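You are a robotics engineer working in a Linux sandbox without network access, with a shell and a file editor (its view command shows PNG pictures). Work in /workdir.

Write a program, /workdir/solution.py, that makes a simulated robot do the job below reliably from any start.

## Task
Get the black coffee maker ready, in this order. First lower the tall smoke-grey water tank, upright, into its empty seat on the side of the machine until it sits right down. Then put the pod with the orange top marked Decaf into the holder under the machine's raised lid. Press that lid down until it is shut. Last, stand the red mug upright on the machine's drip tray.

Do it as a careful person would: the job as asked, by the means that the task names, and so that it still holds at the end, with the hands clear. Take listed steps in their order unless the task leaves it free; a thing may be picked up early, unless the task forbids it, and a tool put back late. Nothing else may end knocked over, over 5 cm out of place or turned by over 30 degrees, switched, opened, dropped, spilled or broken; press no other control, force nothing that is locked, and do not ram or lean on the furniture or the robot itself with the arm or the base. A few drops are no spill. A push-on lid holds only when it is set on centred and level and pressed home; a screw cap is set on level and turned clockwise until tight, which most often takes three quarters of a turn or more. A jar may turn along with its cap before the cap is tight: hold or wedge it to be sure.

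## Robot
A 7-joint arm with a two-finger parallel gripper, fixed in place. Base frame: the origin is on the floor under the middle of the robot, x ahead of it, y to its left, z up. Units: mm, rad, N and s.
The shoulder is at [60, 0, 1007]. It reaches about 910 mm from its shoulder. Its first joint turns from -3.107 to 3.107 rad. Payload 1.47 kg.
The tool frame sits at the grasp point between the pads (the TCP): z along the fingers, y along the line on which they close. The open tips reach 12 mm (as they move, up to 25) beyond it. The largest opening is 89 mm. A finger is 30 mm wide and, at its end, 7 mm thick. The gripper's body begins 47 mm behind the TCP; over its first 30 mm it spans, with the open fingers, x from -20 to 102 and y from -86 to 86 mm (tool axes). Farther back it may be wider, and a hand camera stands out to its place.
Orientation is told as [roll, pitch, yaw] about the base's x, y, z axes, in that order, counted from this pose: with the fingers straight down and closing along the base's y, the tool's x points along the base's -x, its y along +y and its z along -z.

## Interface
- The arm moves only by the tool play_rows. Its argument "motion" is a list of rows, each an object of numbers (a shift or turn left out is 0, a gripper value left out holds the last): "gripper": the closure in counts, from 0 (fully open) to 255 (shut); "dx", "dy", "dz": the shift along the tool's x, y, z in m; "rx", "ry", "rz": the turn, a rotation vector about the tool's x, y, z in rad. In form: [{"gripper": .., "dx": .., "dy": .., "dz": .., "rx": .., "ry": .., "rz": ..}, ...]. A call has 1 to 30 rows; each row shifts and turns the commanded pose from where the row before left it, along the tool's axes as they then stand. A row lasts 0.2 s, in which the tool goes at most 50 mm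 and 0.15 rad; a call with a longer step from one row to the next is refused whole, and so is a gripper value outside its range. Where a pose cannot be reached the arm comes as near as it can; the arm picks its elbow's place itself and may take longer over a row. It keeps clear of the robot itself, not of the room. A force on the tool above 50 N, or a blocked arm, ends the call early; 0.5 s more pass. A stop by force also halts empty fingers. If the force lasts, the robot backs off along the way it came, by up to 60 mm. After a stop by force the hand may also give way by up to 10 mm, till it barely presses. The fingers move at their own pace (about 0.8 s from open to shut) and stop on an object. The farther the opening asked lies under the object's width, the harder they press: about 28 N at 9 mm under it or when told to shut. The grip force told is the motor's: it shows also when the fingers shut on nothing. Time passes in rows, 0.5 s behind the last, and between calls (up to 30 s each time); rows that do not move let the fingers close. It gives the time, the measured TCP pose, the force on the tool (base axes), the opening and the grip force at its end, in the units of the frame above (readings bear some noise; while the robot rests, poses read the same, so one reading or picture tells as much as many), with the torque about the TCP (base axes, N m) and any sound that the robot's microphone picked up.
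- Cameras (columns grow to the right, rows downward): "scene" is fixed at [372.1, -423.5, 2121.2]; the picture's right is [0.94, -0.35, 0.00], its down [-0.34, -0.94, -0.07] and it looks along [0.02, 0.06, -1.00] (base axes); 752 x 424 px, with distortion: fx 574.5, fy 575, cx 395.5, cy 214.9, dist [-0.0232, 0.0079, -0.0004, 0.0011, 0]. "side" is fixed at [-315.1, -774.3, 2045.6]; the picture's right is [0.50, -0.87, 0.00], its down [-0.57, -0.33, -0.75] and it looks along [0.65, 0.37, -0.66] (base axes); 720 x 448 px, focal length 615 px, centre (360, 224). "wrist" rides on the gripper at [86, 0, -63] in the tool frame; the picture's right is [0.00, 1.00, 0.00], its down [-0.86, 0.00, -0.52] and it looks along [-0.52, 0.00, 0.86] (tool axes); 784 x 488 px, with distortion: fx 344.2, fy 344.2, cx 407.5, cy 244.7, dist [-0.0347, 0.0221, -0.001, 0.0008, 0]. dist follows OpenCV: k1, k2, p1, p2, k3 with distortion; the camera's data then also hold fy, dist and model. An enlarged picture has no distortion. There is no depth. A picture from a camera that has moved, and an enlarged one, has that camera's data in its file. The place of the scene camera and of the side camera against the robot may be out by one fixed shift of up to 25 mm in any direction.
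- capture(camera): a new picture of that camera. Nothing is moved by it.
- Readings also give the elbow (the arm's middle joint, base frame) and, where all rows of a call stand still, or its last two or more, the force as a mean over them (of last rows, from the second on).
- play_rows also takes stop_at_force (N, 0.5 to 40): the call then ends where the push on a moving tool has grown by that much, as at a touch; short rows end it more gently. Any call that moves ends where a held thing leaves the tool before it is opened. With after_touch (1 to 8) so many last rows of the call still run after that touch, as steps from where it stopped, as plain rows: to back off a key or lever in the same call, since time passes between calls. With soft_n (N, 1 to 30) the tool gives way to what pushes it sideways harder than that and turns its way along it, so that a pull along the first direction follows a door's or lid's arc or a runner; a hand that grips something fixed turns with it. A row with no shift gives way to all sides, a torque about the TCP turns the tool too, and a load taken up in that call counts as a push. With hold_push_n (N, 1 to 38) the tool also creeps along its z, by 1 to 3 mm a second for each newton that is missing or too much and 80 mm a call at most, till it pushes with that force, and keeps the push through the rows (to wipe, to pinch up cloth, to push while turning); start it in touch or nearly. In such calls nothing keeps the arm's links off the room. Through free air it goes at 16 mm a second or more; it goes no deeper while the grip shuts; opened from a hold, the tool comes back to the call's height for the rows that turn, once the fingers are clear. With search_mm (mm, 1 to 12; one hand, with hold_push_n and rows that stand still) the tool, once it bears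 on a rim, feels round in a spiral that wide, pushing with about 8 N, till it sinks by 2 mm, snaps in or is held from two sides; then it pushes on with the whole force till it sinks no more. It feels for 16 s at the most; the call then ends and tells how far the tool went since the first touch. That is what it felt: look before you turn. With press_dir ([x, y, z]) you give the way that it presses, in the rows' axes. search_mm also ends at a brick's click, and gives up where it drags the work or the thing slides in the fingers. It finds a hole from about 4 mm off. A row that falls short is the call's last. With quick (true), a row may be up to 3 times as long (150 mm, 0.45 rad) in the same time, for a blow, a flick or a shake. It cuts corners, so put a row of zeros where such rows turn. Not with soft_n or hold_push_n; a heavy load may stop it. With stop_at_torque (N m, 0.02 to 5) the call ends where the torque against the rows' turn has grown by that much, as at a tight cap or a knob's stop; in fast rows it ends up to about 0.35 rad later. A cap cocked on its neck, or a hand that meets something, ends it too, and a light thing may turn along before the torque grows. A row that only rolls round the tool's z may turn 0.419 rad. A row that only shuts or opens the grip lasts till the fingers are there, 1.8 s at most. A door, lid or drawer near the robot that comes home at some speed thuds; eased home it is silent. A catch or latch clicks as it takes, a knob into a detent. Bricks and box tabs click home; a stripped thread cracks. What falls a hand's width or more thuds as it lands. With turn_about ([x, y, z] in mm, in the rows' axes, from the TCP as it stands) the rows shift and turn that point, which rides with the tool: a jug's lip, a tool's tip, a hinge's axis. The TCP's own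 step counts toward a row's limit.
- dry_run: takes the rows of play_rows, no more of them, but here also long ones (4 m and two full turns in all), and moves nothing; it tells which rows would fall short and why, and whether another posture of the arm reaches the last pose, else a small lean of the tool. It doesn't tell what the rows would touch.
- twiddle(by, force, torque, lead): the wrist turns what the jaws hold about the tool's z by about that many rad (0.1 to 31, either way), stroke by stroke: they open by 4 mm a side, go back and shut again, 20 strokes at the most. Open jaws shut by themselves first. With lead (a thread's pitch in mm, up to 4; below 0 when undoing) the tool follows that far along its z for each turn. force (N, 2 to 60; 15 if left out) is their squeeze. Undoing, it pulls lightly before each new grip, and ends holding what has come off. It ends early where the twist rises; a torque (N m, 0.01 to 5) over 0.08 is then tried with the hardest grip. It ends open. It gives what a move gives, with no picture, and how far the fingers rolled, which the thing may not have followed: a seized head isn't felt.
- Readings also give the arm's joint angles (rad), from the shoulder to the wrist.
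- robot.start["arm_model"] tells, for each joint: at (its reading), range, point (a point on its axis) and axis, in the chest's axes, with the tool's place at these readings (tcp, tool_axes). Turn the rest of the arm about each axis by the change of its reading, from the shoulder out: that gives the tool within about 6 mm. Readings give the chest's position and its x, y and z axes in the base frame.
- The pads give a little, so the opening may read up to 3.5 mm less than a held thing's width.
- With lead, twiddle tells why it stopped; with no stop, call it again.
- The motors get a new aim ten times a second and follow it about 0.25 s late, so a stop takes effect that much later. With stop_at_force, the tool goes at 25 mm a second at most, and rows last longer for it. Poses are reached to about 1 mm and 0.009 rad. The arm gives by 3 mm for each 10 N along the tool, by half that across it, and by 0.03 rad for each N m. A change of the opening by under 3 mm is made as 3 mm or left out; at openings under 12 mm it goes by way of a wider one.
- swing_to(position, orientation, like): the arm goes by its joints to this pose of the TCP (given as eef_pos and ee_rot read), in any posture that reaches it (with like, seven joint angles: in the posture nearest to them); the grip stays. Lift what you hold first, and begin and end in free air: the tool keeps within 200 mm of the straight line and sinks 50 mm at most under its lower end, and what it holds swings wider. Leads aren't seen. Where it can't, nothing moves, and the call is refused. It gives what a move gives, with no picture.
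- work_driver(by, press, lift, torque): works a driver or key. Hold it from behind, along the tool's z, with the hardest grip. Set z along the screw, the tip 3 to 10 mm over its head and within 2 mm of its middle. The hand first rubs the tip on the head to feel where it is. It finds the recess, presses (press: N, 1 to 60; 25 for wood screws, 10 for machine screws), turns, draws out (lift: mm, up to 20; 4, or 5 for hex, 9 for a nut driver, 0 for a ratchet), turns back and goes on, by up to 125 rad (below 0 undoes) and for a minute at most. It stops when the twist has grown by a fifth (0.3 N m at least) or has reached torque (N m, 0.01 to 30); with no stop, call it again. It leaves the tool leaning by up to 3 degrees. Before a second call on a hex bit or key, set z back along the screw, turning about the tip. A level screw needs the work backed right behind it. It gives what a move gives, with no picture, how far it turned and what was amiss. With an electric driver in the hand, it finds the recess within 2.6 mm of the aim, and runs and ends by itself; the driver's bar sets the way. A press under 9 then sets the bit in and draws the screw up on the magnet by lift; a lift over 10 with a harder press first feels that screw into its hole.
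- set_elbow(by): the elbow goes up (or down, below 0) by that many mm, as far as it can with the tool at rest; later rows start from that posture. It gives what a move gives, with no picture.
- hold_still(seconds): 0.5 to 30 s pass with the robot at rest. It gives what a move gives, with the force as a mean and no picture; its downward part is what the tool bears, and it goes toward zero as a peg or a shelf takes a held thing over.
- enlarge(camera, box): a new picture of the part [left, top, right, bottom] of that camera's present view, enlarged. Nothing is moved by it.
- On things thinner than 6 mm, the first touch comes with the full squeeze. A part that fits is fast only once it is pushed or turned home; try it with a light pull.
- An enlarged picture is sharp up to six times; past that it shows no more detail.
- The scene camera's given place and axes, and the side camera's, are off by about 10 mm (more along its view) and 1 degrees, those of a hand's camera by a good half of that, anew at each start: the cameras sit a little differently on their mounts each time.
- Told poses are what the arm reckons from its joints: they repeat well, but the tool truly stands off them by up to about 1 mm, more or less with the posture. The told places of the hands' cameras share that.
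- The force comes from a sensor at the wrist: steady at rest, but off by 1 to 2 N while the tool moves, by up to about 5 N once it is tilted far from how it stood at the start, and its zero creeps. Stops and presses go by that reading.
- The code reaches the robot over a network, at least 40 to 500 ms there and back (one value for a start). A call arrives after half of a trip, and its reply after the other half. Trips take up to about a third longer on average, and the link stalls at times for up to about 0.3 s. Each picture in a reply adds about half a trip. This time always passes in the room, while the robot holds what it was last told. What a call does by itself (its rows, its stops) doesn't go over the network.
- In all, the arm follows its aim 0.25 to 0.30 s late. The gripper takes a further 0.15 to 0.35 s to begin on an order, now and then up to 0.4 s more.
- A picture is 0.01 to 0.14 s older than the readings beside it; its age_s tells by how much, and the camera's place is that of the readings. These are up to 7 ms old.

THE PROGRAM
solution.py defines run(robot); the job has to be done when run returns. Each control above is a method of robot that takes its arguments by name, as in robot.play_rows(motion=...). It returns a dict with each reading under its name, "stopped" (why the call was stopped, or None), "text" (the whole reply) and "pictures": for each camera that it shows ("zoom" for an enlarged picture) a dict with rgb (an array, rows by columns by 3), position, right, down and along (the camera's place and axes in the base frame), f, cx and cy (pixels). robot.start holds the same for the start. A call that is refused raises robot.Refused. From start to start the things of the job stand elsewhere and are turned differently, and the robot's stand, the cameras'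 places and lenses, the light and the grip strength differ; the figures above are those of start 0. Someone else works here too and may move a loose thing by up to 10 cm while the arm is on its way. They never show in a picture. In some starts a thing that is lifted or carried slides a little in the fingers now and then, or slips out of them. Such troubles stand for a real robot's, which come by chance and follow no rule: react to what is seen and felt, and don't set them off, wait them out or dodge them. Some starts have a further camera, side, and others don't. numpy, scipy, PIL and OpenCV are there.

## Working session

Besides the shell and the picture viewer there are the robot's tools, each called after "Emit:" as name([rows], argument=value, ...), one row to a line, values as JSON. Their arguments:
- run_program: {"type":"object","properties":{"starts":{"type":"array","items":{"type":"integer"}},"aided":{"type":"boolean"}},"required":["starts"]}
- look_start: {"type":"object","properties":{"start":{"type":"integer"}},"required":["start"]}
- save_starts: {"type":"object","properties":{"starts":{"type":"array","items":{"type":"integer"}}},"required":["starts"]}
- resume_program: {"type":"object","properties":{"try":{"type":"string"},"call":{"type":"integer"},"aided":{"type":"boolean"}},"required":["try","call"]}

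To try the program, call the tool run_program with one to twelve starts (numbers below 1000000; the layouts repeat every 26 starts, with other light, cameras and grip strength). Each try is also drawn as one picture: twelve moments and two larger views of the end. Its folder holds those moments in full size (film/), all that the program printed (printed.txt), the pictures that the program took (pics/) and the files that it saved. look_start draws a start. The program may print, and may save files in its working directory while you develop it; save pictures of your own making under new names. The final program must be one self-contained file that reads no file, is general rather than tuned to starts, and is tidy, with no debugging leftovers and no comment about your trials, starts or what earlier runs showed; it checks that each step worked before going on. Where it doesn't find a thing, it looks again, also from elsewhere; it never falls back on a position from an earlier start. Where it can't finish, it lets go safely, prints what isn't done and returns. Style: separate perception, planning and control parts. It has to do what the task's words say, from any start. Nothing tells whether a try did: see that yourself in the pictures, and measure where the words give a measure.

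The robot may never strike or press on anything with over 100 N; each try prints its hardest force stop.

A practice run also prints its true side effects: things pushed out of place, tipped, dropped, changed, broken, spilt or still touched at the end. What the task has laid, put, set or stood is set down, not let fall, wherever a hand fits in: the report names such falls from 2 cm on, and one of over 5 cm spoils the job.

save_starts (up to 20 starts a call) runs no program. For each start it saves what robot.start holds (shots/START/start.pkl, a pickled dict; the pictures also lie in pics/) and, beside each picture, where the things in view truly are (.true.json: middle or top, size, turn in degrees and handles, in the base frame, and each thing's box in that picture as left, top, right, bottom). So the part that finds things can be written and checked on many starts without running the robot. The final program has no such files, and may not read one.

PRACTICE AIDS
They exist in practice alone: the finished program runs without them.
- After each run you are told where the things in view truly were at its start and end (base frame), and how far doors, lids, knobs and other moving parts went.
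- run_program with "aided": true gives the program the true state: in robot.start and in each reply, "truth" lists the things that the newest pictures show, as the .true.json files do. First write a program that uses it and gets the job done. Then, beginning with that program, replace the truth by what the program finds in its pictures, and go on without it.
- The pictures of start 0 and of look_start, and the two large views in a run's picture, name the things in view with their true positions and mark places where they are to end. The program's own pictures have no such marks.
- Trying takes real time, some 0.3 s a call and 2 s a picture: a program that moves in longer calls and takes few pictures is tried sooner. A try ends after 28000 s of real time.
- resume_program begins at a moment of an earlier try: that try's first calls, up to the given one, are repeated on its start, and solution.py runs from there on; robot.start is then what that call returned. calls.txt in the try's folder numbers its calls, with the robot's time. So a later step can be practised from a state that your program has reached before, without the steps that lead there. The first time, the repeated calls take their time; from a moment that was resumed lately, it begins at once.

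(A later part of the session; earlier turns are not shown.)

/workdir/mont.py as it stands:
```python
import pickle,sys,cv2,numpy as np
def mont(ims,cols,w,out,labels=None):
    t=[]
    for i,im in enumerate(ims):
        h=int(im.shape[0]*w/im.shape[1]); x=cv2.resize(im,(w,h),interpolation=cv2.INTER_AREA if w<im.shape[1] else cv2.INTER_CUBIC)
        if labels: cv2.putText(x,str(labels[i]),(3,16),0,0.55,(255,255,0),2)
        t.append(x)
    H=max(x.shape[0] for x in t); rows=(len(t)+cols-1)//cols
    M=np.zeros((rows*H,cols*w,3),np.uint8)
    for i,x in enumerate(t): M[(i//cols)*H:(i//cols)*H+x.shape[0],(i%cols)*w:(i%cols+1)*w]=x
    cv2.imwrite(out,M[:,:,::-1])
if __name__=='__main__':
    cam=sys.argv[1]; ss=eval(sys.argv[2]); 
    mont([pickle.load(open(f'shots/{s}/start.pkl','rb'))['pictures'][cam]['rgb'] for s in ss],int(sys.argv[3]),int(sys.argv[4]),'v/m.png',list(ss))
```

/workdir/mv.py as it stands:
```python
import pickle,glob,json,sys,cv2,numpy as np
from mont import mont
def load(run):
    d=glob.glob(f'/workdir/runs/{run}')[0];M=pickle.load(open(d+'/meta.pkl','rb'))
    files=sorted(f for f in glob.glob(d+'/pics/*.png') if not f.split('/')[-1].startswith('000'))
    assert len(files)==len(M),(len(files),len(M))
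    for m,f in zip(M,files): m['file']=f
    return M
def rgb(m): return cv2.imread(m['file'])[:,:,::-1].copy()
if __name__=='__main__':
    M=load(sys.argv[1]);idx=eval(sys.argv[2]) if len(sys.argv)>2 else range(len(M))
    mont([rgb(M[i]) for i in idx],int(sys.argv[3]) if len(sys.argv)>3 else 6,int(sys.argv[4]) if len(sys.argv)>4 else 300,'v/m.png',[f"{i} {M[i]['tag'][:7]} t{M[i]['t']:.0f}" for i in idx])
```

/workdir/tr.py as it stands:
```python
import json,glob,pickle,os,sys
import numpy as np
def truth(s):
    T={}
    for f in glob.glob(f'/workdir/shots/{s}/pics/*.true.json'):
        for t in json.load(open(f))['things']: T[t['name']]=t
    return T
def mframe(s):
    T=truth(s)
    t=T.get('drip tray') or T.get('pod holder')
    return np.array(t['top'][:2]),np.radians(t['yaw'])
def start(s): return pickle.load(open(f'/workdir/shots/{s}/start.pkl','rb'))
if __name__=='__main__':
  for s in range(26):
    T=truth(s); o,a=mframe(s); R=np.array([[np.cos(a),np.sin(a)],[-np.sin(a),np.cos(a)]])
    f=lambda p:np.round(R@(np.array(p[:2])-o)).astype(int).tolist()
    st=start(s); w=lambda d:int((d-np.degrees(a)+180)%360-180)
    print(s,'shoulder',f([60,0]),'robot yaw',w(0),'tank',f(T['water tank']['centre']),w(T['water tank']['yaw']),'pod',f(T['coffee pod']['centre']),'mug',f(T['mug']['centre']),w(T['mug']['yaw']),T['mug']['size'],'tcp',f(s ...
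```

View /workdir/v/m.png

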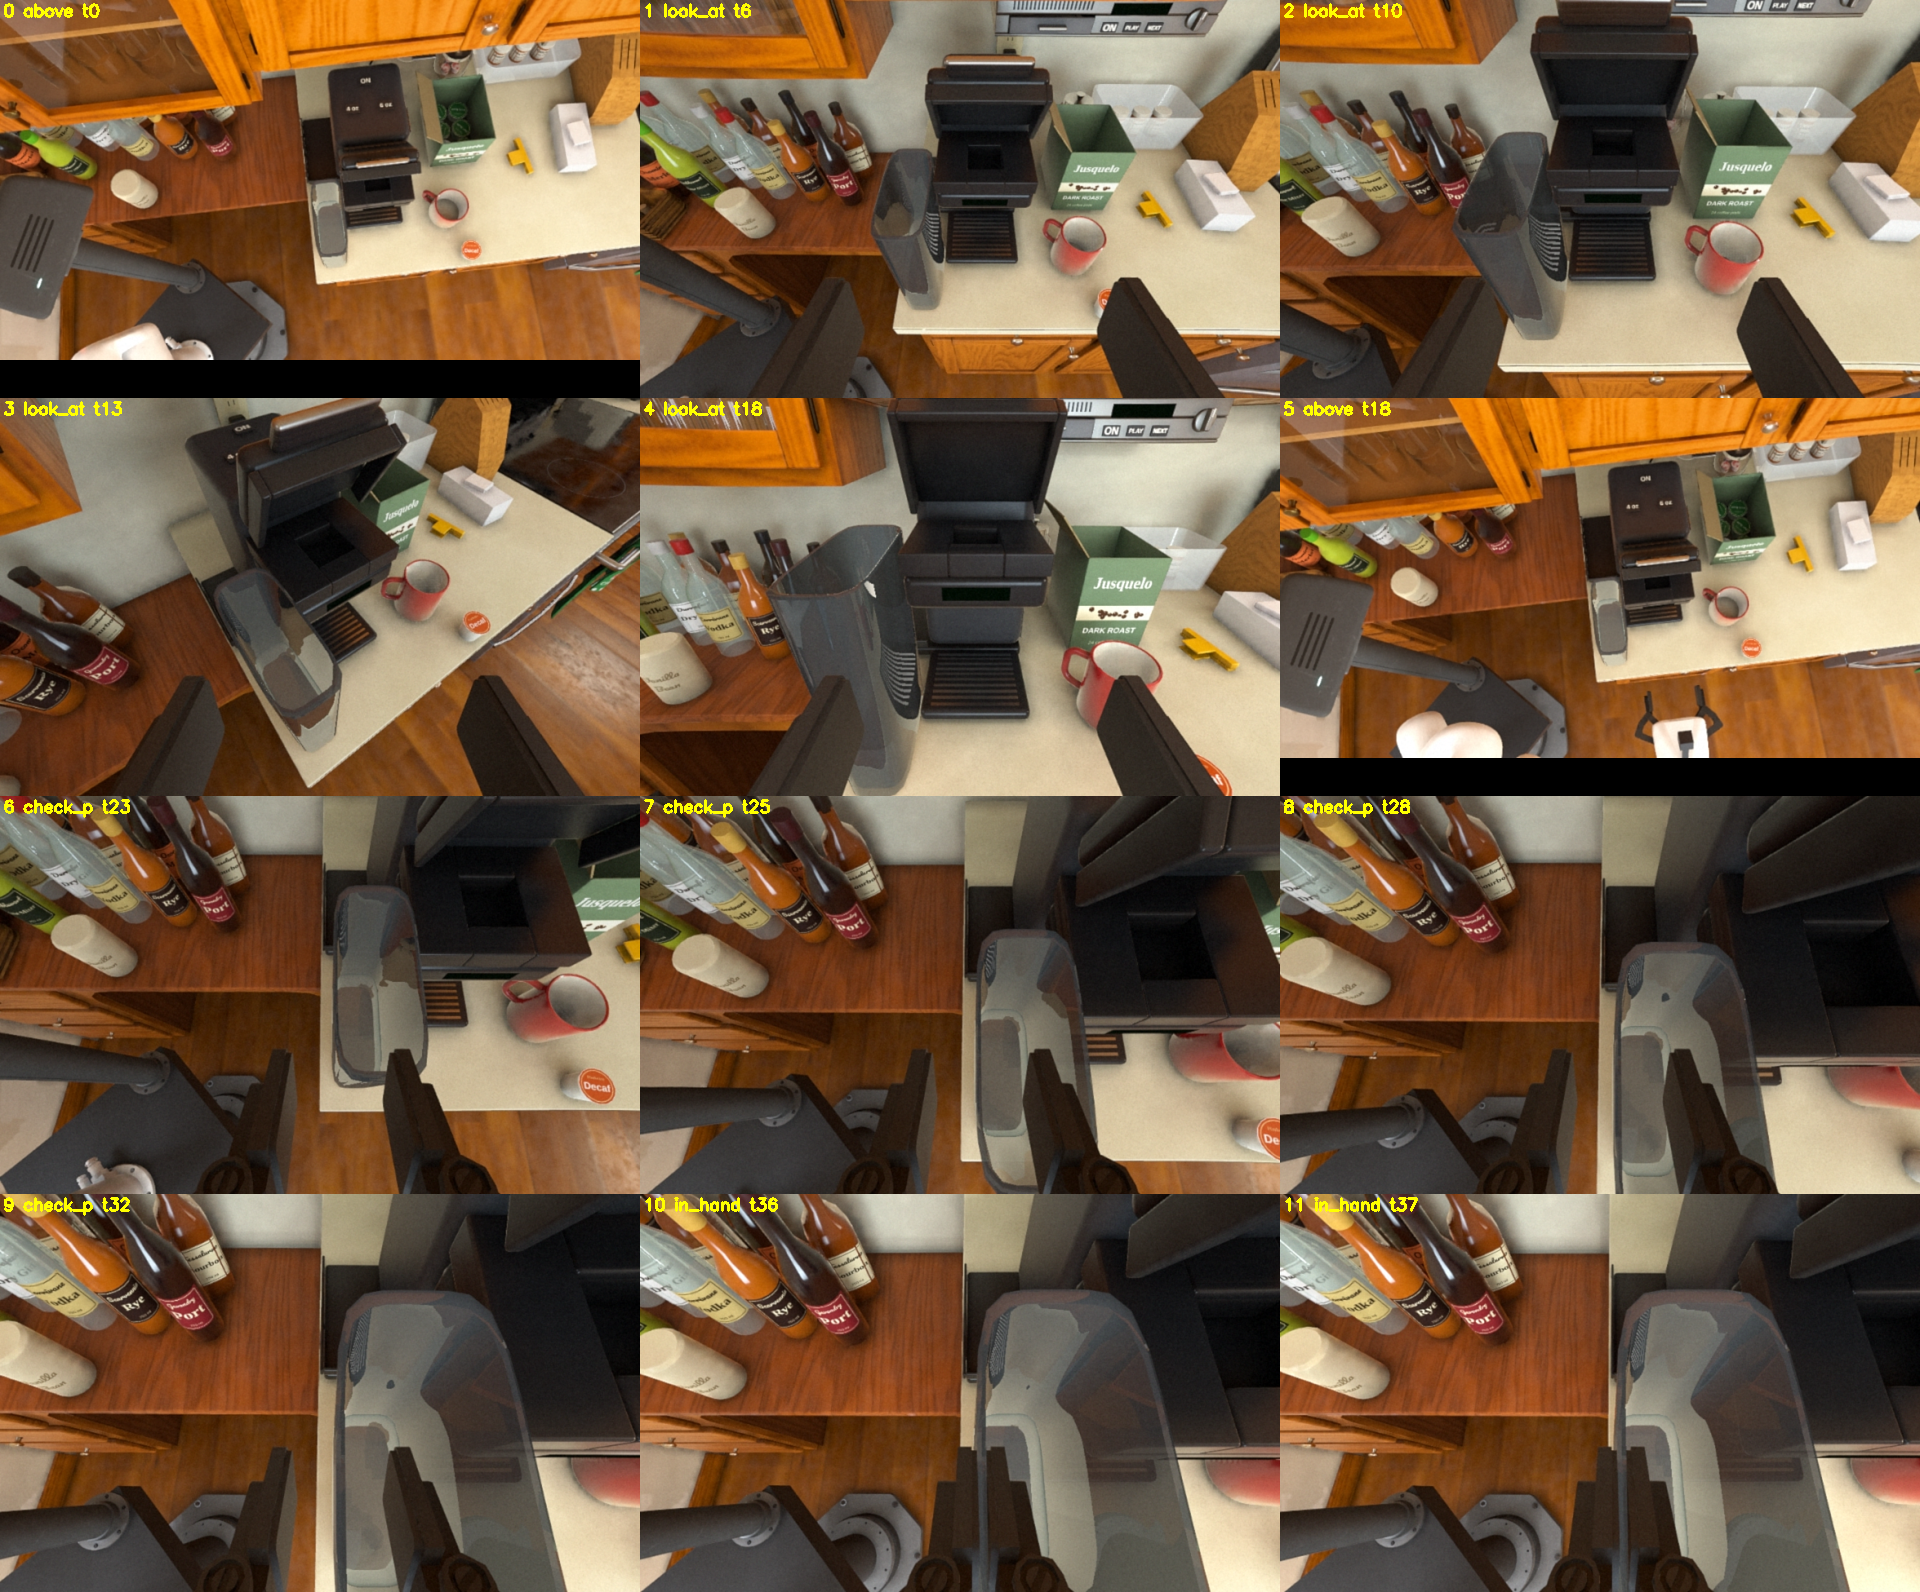

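```bash
cd /workdir && python3 mv.py 024_start55 "[17,19,21,22,23,24,25,26,28,29,31,32,33,34,35,37,38,40,41,43,44,45,46]" 4 480
```

```text
(no output)
```

View /workdir/v/m.png

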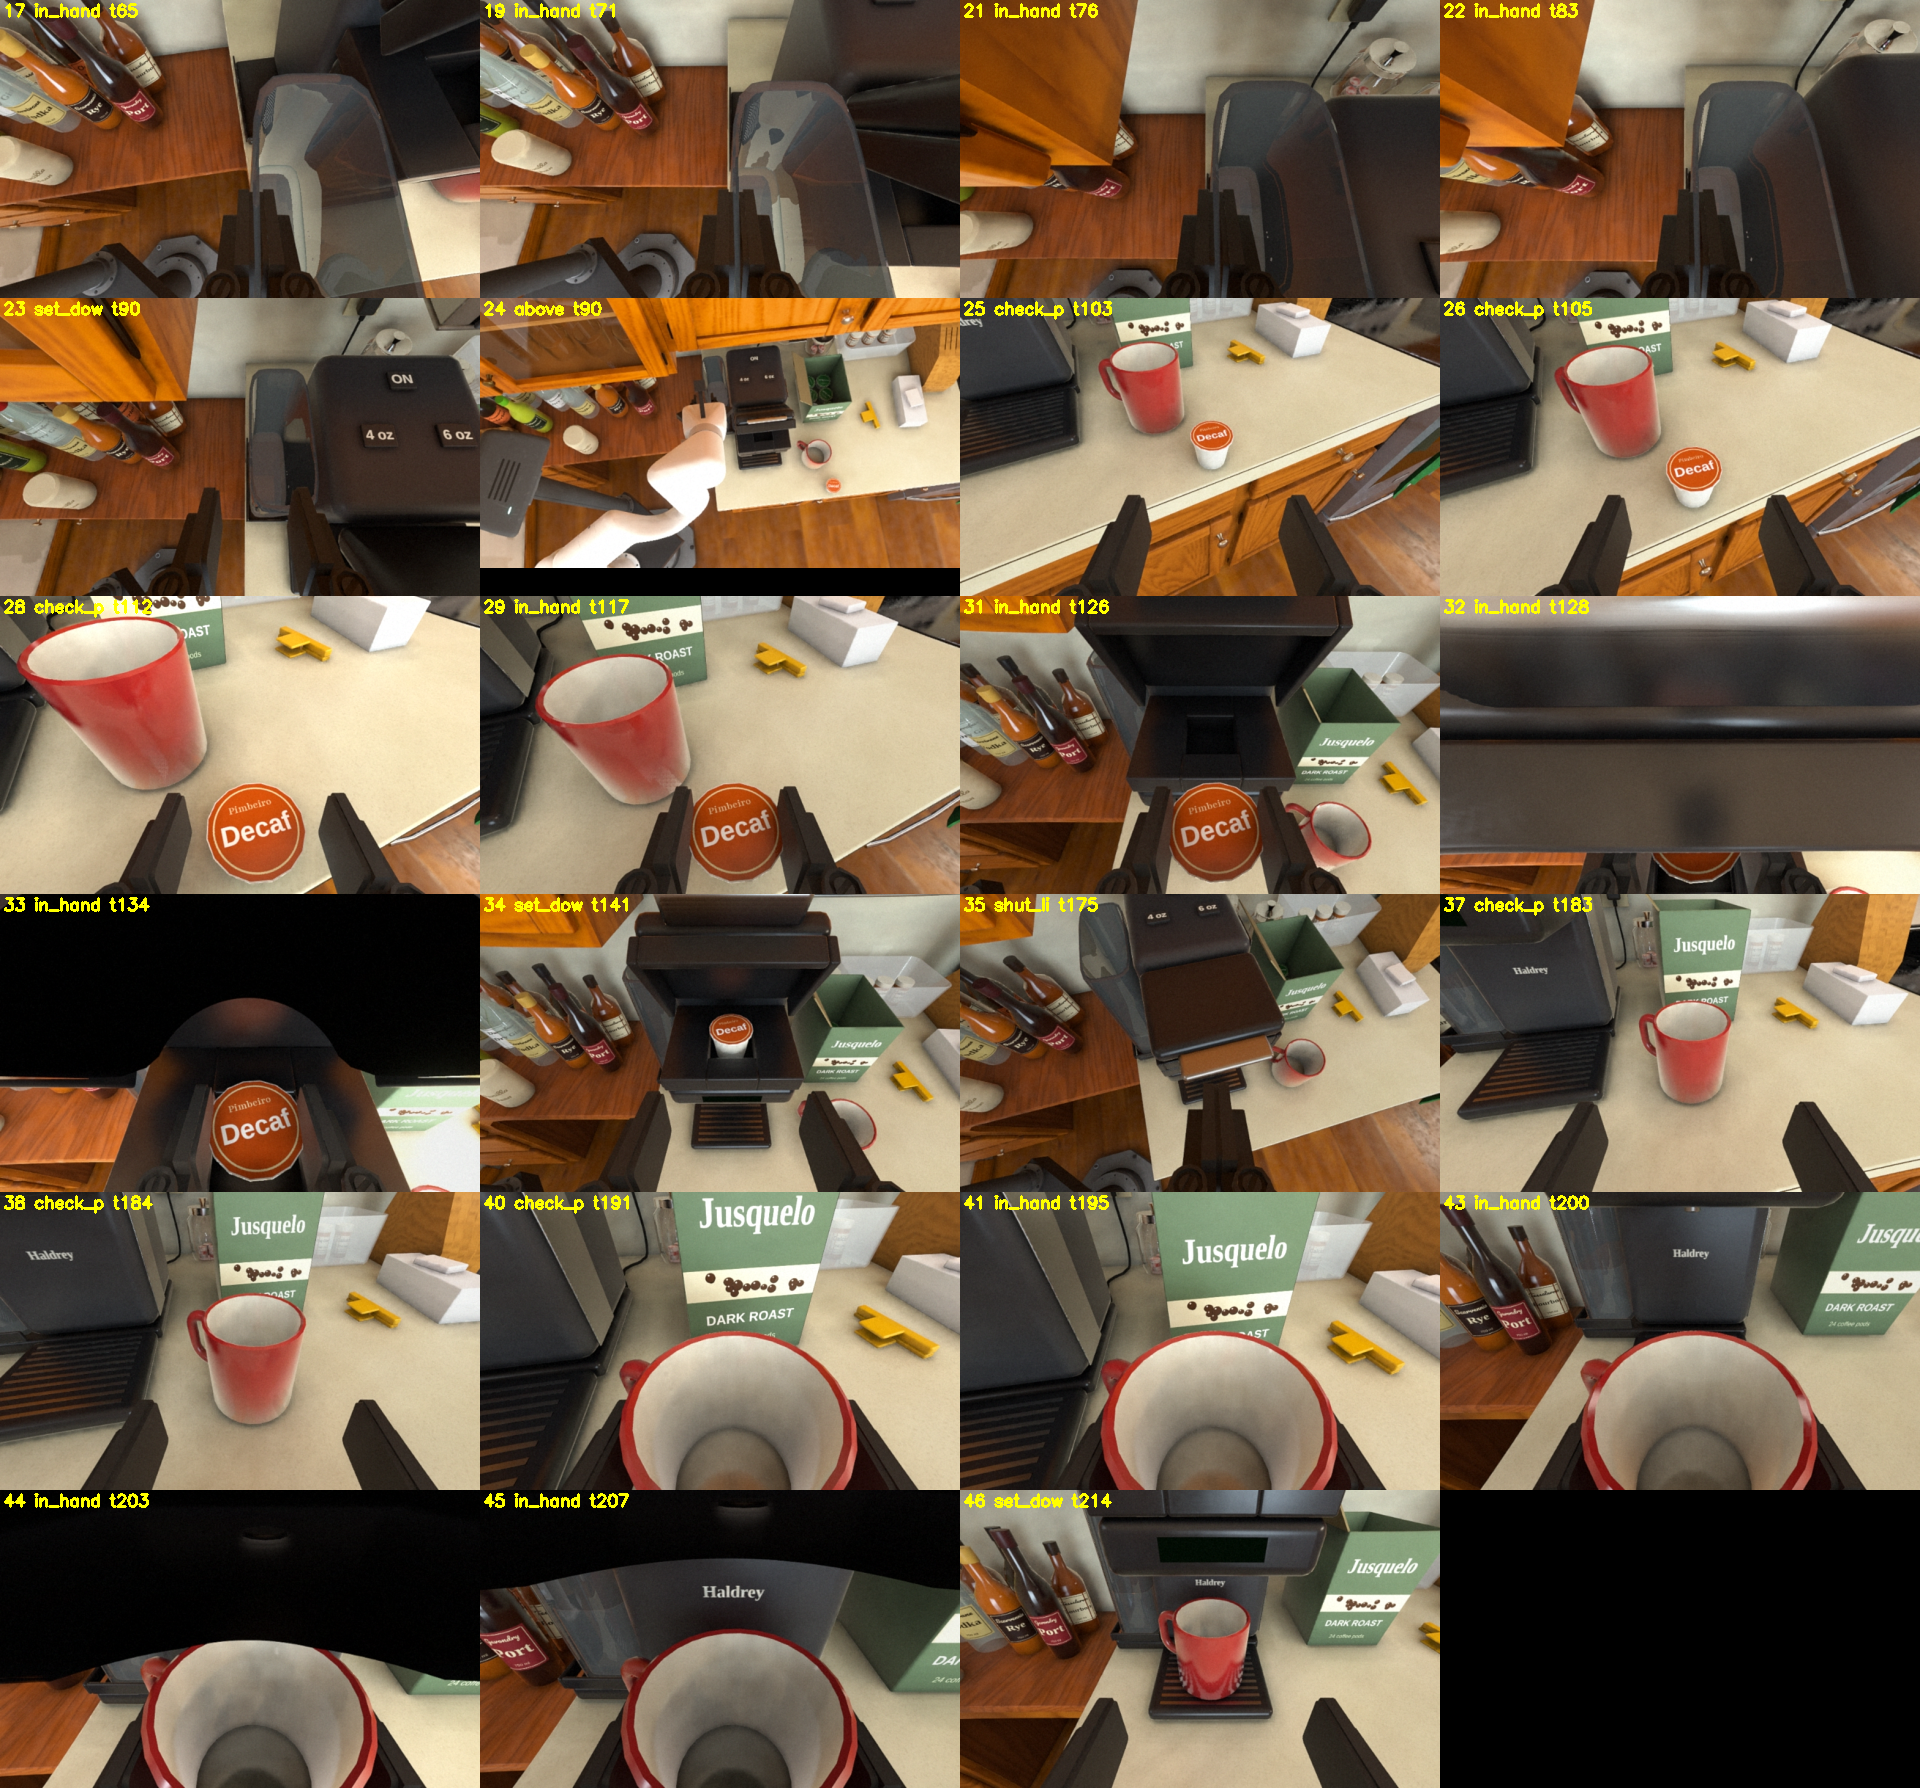

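```bash
cd /workdir
python3 -c "
import mv,numpy as np,cv2
from mont import mont
ims=[]
for run,idx in [('024_start55',[1,2,3,4]),('024_start57',[1,2,3,4])]:
    M=mv.load(run)
    for i in idx:
        im=mv.rgb(M[i])[0:440,200:600]
        ims.append((255*(im/255.)**0.55).astype(np.uint8))
mont(ims[:6],3,660,'v/m.png')
"
```

```text
(no output)
```

View /workdir/v/m.png

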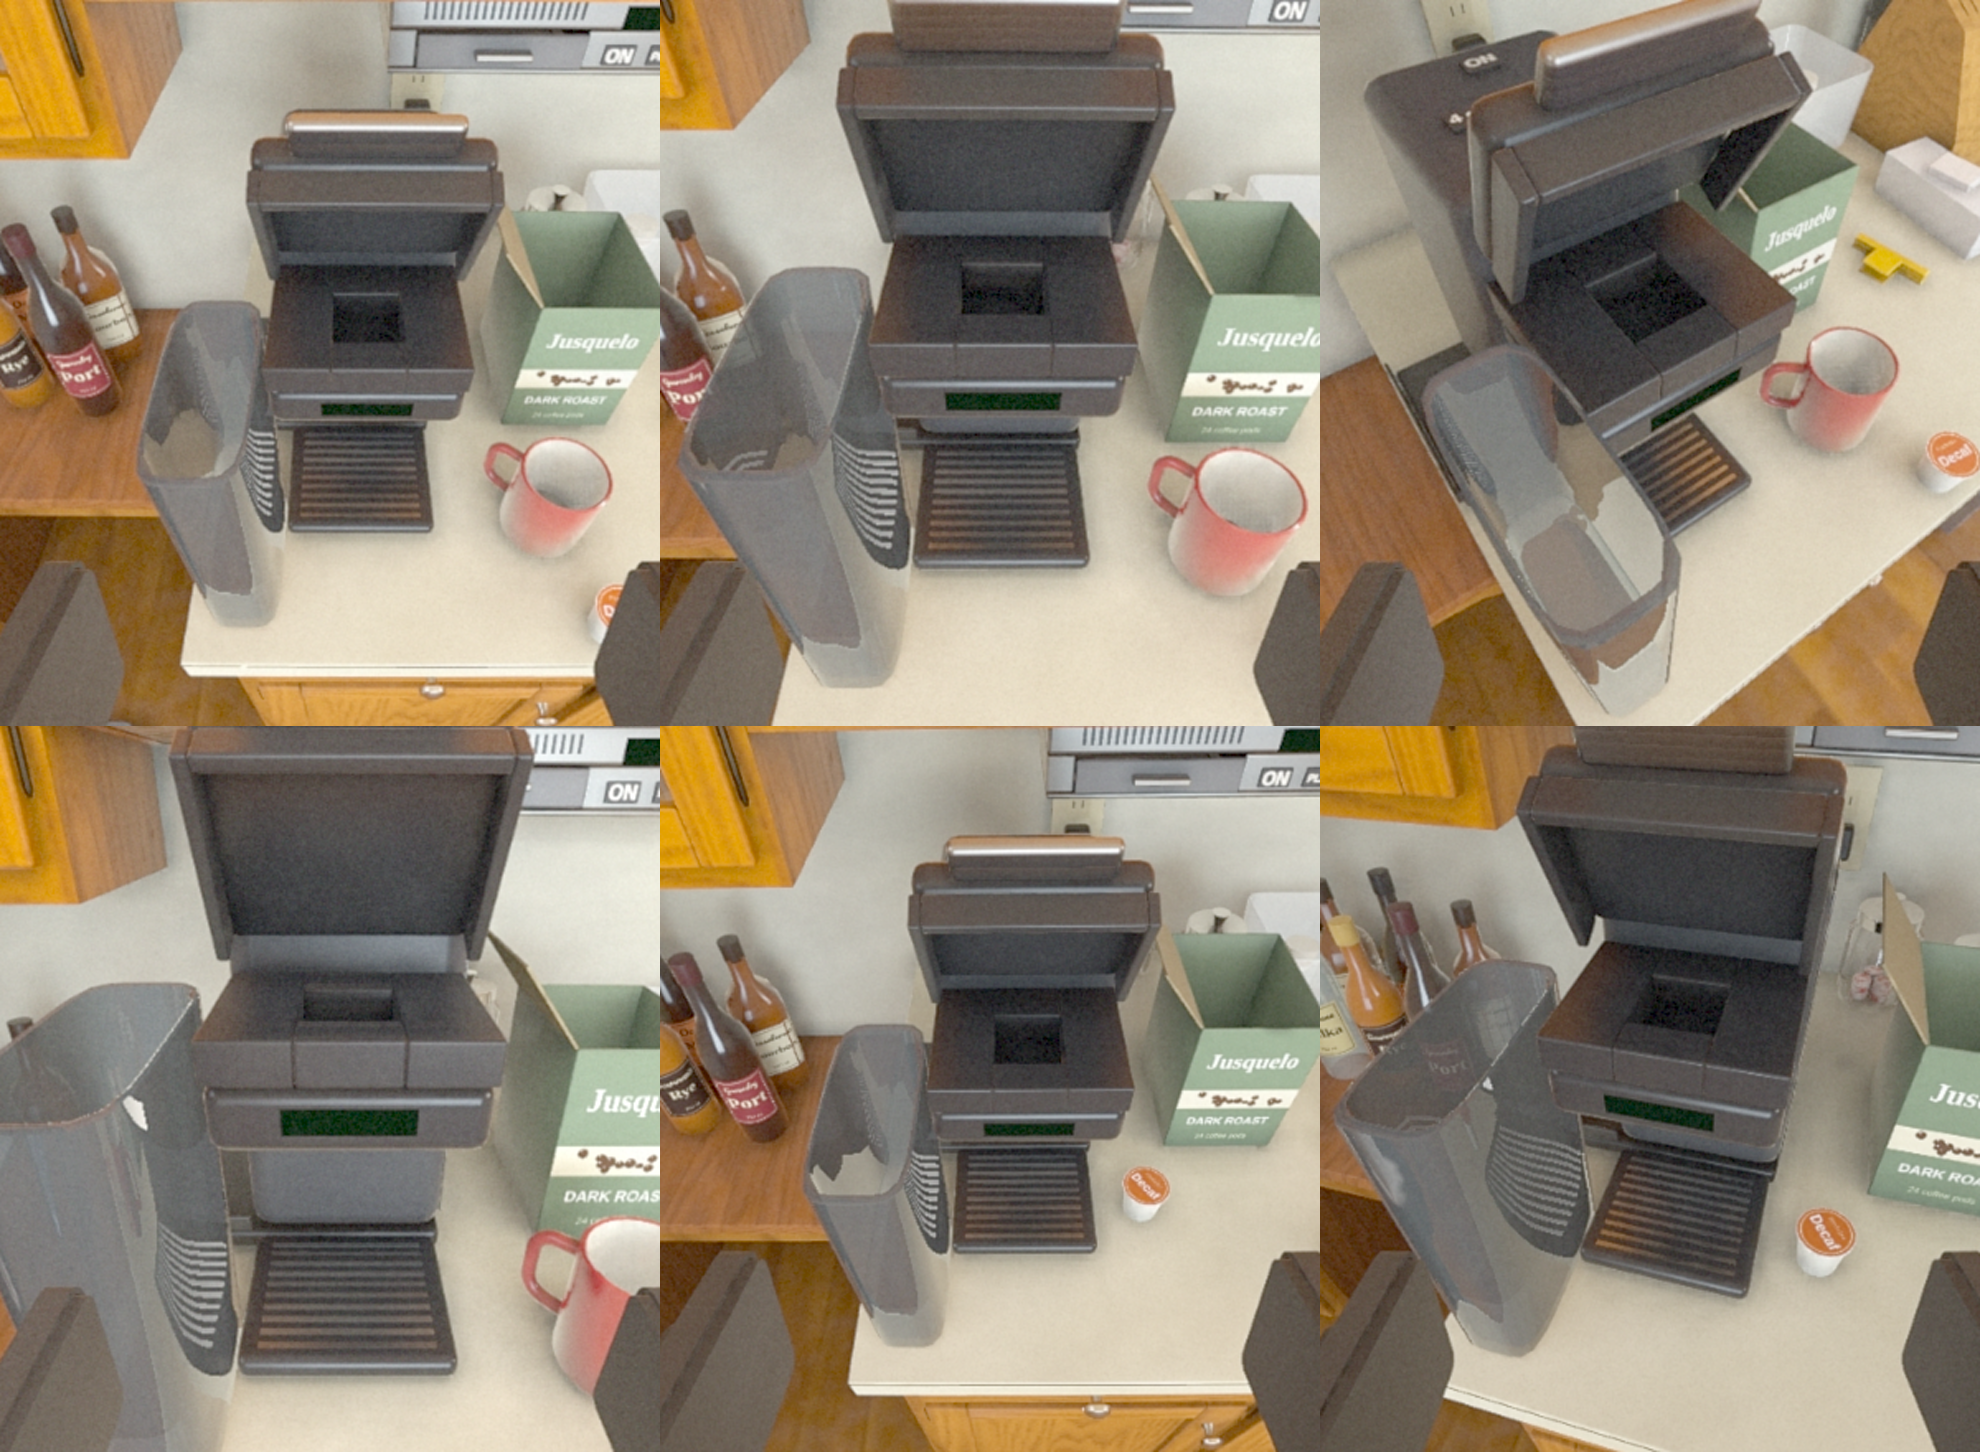

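```bash
cd /workdir && python3 mont.py scene "range(0,24)" 4 490 && python3 - <<'E'
import pickle
d=pickle.load(open('sfm.pkl','rb'));print(type(d), (list(d.keys())[:5] if isinstance(d,dict) else len(d)))
import tr
s=tr.start(0)
for c,p in s['pictures'].items(): print(c,{k:v for k,v in p.items() if k!='rgb'})
E
cat fake.py | head -70
```

```text
<class 'tuple'> 3
scene {'position': array([ 372.1, -423.5, 2121.2]), 'right': array([ 0.9384, -0.3456,  0.    ]), 'down': array([-0.3448, -0.9363, -0.0664]), 'along': array([ 0.023 ,  0.0623, -0.9978]), 'f': 574.5, 'cx': 395.5, 'cy': 214.9, 'fy': 575.0, 'dist': array([-0.0232,  0.0079, -0.0004,  0.0011,  0.    ]), 'model': 'radial', 'age_s': 0.032}
wrist {'position': array([ 240.7,  -25.6, 1292.8]), 'right': array([ 0.0016,  1.    , -0.0014]), 'down': array([ 8.568e-01, -6.000e-04,  5.157e-01]), 'along': array([ 0.5157, -0.002 , -0.8568]), 'f': 344.2, 'cx': 407.5, 'cy': 244.7, 'fy': 344.2, 'dist': array([-0.0347,  0.0221, -0.001 ,  0.0008,  0.    ]), 'model': 'radial', 'age_s': 0.028}
side {'position': array([-315.1, -774.3, 2045.6]), 'right': array([ 0.4996, -0.8662,  0.    ]), 'down': array([-0.5734, -0.3307, -0.7496]), 'along': array([ 0.6493,  0.3745, -0.6619]), 'f': 615.4, 'cx': 360.0, 'cy': 224.0, 'age_s': 0.018}
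"""kinematic stand-in for the robot (no pictures)"""
import numpy as np,pickle,copy
from scipy.spatial.transform import Rotation
import tr
class Fake:
    class Refused(Exception): pass
    def __init__(s,S,n,layout=None):
        s.S=S;st=tr.start(n);s.arm=S.Arm(st,np.eye(4));s.q=np.array(st['joint angles']);s.T=s.arm.tool(s.q)[0];s.t=0;s.w=89.;s.calls=0
        T=tr.truth(n);o,a=tr.mframe(n);s.M=S.stand(*o,0,np.degrees(a));P=lambda k:S.stand(*T[k]['centre'][:2],915,T[k]['yaw'])
        s.P=dict(tank=P('water tank'),pod=P('coffee pod'),mug=P('mug')@S.shift(-18))
        for k,v in (layout or {}).items(): s.P[k]=s.M@v
        s.lid=61.9;s.held=None;s.f=np.zeros(3);s.heard=None;s.press=0;s.worst=(99,'');s.marm=S.Arm(st,S.inverse(s.M));s.hook=None
        s.start=dict(st,**s.reply())
    def truth(s):
        S=s.S;out=[dict(name='drip tray',top=s.M[:3,3].tolist(),yaw=S.yaw_of(s.M)),dict(name='pod lid',now=s.lid)]
        for k,n,h in(('tank','water tank',125),('pod','coffee pod',21.5),('mug','mug',48)):
            P=s.P[k];out.append(dict(name=n,centre=S.apply(P,(18*(k=='mug'),0,h)).tolist(),yaw=S.yaw_of(P),tilt=round(S.tilt_of(P))))
        return out
    def reply(s,stopped=None):
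        s.calls+=1;T=s.arm.tool(s.q)[0];s.t+=.7
        r={'t':round(s.t,1),'eef_pos':T[:3,3].tolist(),'ee_rot':Rotation.from_matrix(T[:3,:3]@s.S.FINGERS_DOWN).as_euler('xyz').tolist(),'force':(s.f+(0,0,-dict(tank=8.6,pod=.2,mug=3.2)[s.held[0]] if s.held else 0)).tolist(),'wrist_torque':[0,0,0],'gripper_width':s.w,'grasp_force':0,'joint angles':s.q.tolist(),'stopped':stopped,'text':'','truth':s.truth()}
        if s.heard: r['heard']=s.heard;s.heard=None
        return r
    def check(s,q):
        S=s.S;m=S.inverse(s.M);w=S.World({k:m@v for k,v in s.P.items() if not(s.held and s.held[0]==k)},s.lid);sol=w.solids();sol=S.without(sol,'tank') if 30<s.w<40 or s.w<4 else sol
        T=s.marm.tool(q);a=s.marm.clearance(q,sol).min();h=S.room_round(S.placed(T,S.palm_balls(s.w)),sol).min()
        if min(a,h)<s.worst[0]:
            who=min(sol,key=lambda x:min(S.room_round(S.placed(T,S.palm_balls(s.w)),[x]).min(),s.marm.clearance(q,[x]).min())).name
            s.worst=(round(float(min(a,h)),1),f'{"arm" if a<h else "palm"} t{s.t:.0f} {who} lid{s.lid:.0f} w{s.w:.0f} {T[-1,:3,3].round()}')
    def play_rows(s,motion,stop_at_force=None,**kw):
        S=s.S;assert 1<=len(motion)<=30;Q=[];stopped=None
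        for r in motion:
            v=np.array([r.get(k,0) for k in('rx','ry','rz','dx','dy','dz')]);assert np.linalg.norm(v[3:])<=.0501 and np.linalg.norm(v[:3])<=.1501,v
            v[3:]*=1000;T=s.T@S.twist(v);s.t+=.2
            if s.held:
                P=T@s.held[1];p=(S.inverse(s.M)@P)[:3,3]
                floor=1130 if max(abs(p[0]),abs(p[1]))<12 and p[2]>1100 else 935 if (abs(p[0])<73 and abs(p[1])<62) or (p[0]<-80 and p[1]>70) else 915
                if p[2]<floor-.01 and stop_at_force: T=S.shift(z=floor-p[2])@T;stopped='stopped in row 1: the force on the tool changed by as much as was asked'
                s.P[s.held[0]]=T@s.held[1]
            elif s.w<2:
                m=S.inverse(s.M);pts=S.placed((m@T)[None],S.finger_balls(0))
                while s.lid>2.5 and S.room_round(pts,S.lid_solids(s.lid))[0]<0: s.lid=max(2.5,s.lid-1)
                d=S.room_round(pts,S.lid_solids(s.lid))[0];s.f=np.array([0,0,max(0,-d)*6])
                if d<-4 and s.lid>0: s.lid=0;s.heard='click'
            s.T=T
            for i in range(4): c,e=s.arm.step(s.q[None],T[None]);s.q=np.clip(s.q+c[0],s.arm.limits[:,0]-.12,s.arm.limits[:,1]+.12)
            Q.append(s.q)
            if e[0]>3: stopped='a row fell short';s.T=s.arm.tool(s.q)[0];print('FAKE short',e)
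            if 'gripper' in r:
                w=89*(1-r['gripper']/255)
                if s.held and w>s.w: s.held=None
                if s.held is None:
                    if w<s.w:
                        for k,th in(('tank',S.TANK),('pod',S.POD),('mug',S.MUG)):
                            if S.room_round(S.placed(T[None],np.array([[0,0,10.,0]])),th.at(s.P[k]))[0]<6:
                                ww=3 if k=='tank' else 46 if k=='pod' else 82 if s.w>80 else 11 if s.w>40 else 4
                                if w<ww: w=ww;s.held=(k,S.inverse(T)@s.P[k])
                    s.w=w
            if stopped: break
        s.check(np.array(Q))
        if s.hook: s.hook(s)
        return s.reply(stopped)
    def swing_to(s,position,orientation,like):
        s.check(np.linspace(s.q,like,20));s.q=np.array(like);s.T=s.arm.tool(s.q)[0];s.t+=1.5;s.swings=getattr(s,"swings",0)+1
        if s.hook: s.hook(s)
        return s.reply()
    def hold_still(s,seconds): return s.reply()
    def capture(s,camera): return dict(s.reply(),pictures={camera:dict(rgb=0)})
    def enlarge(s,camera,box): return dict(s.reply(),pictures={'zoom':dict(rgb=0)})
if __name__=='__main__':
```

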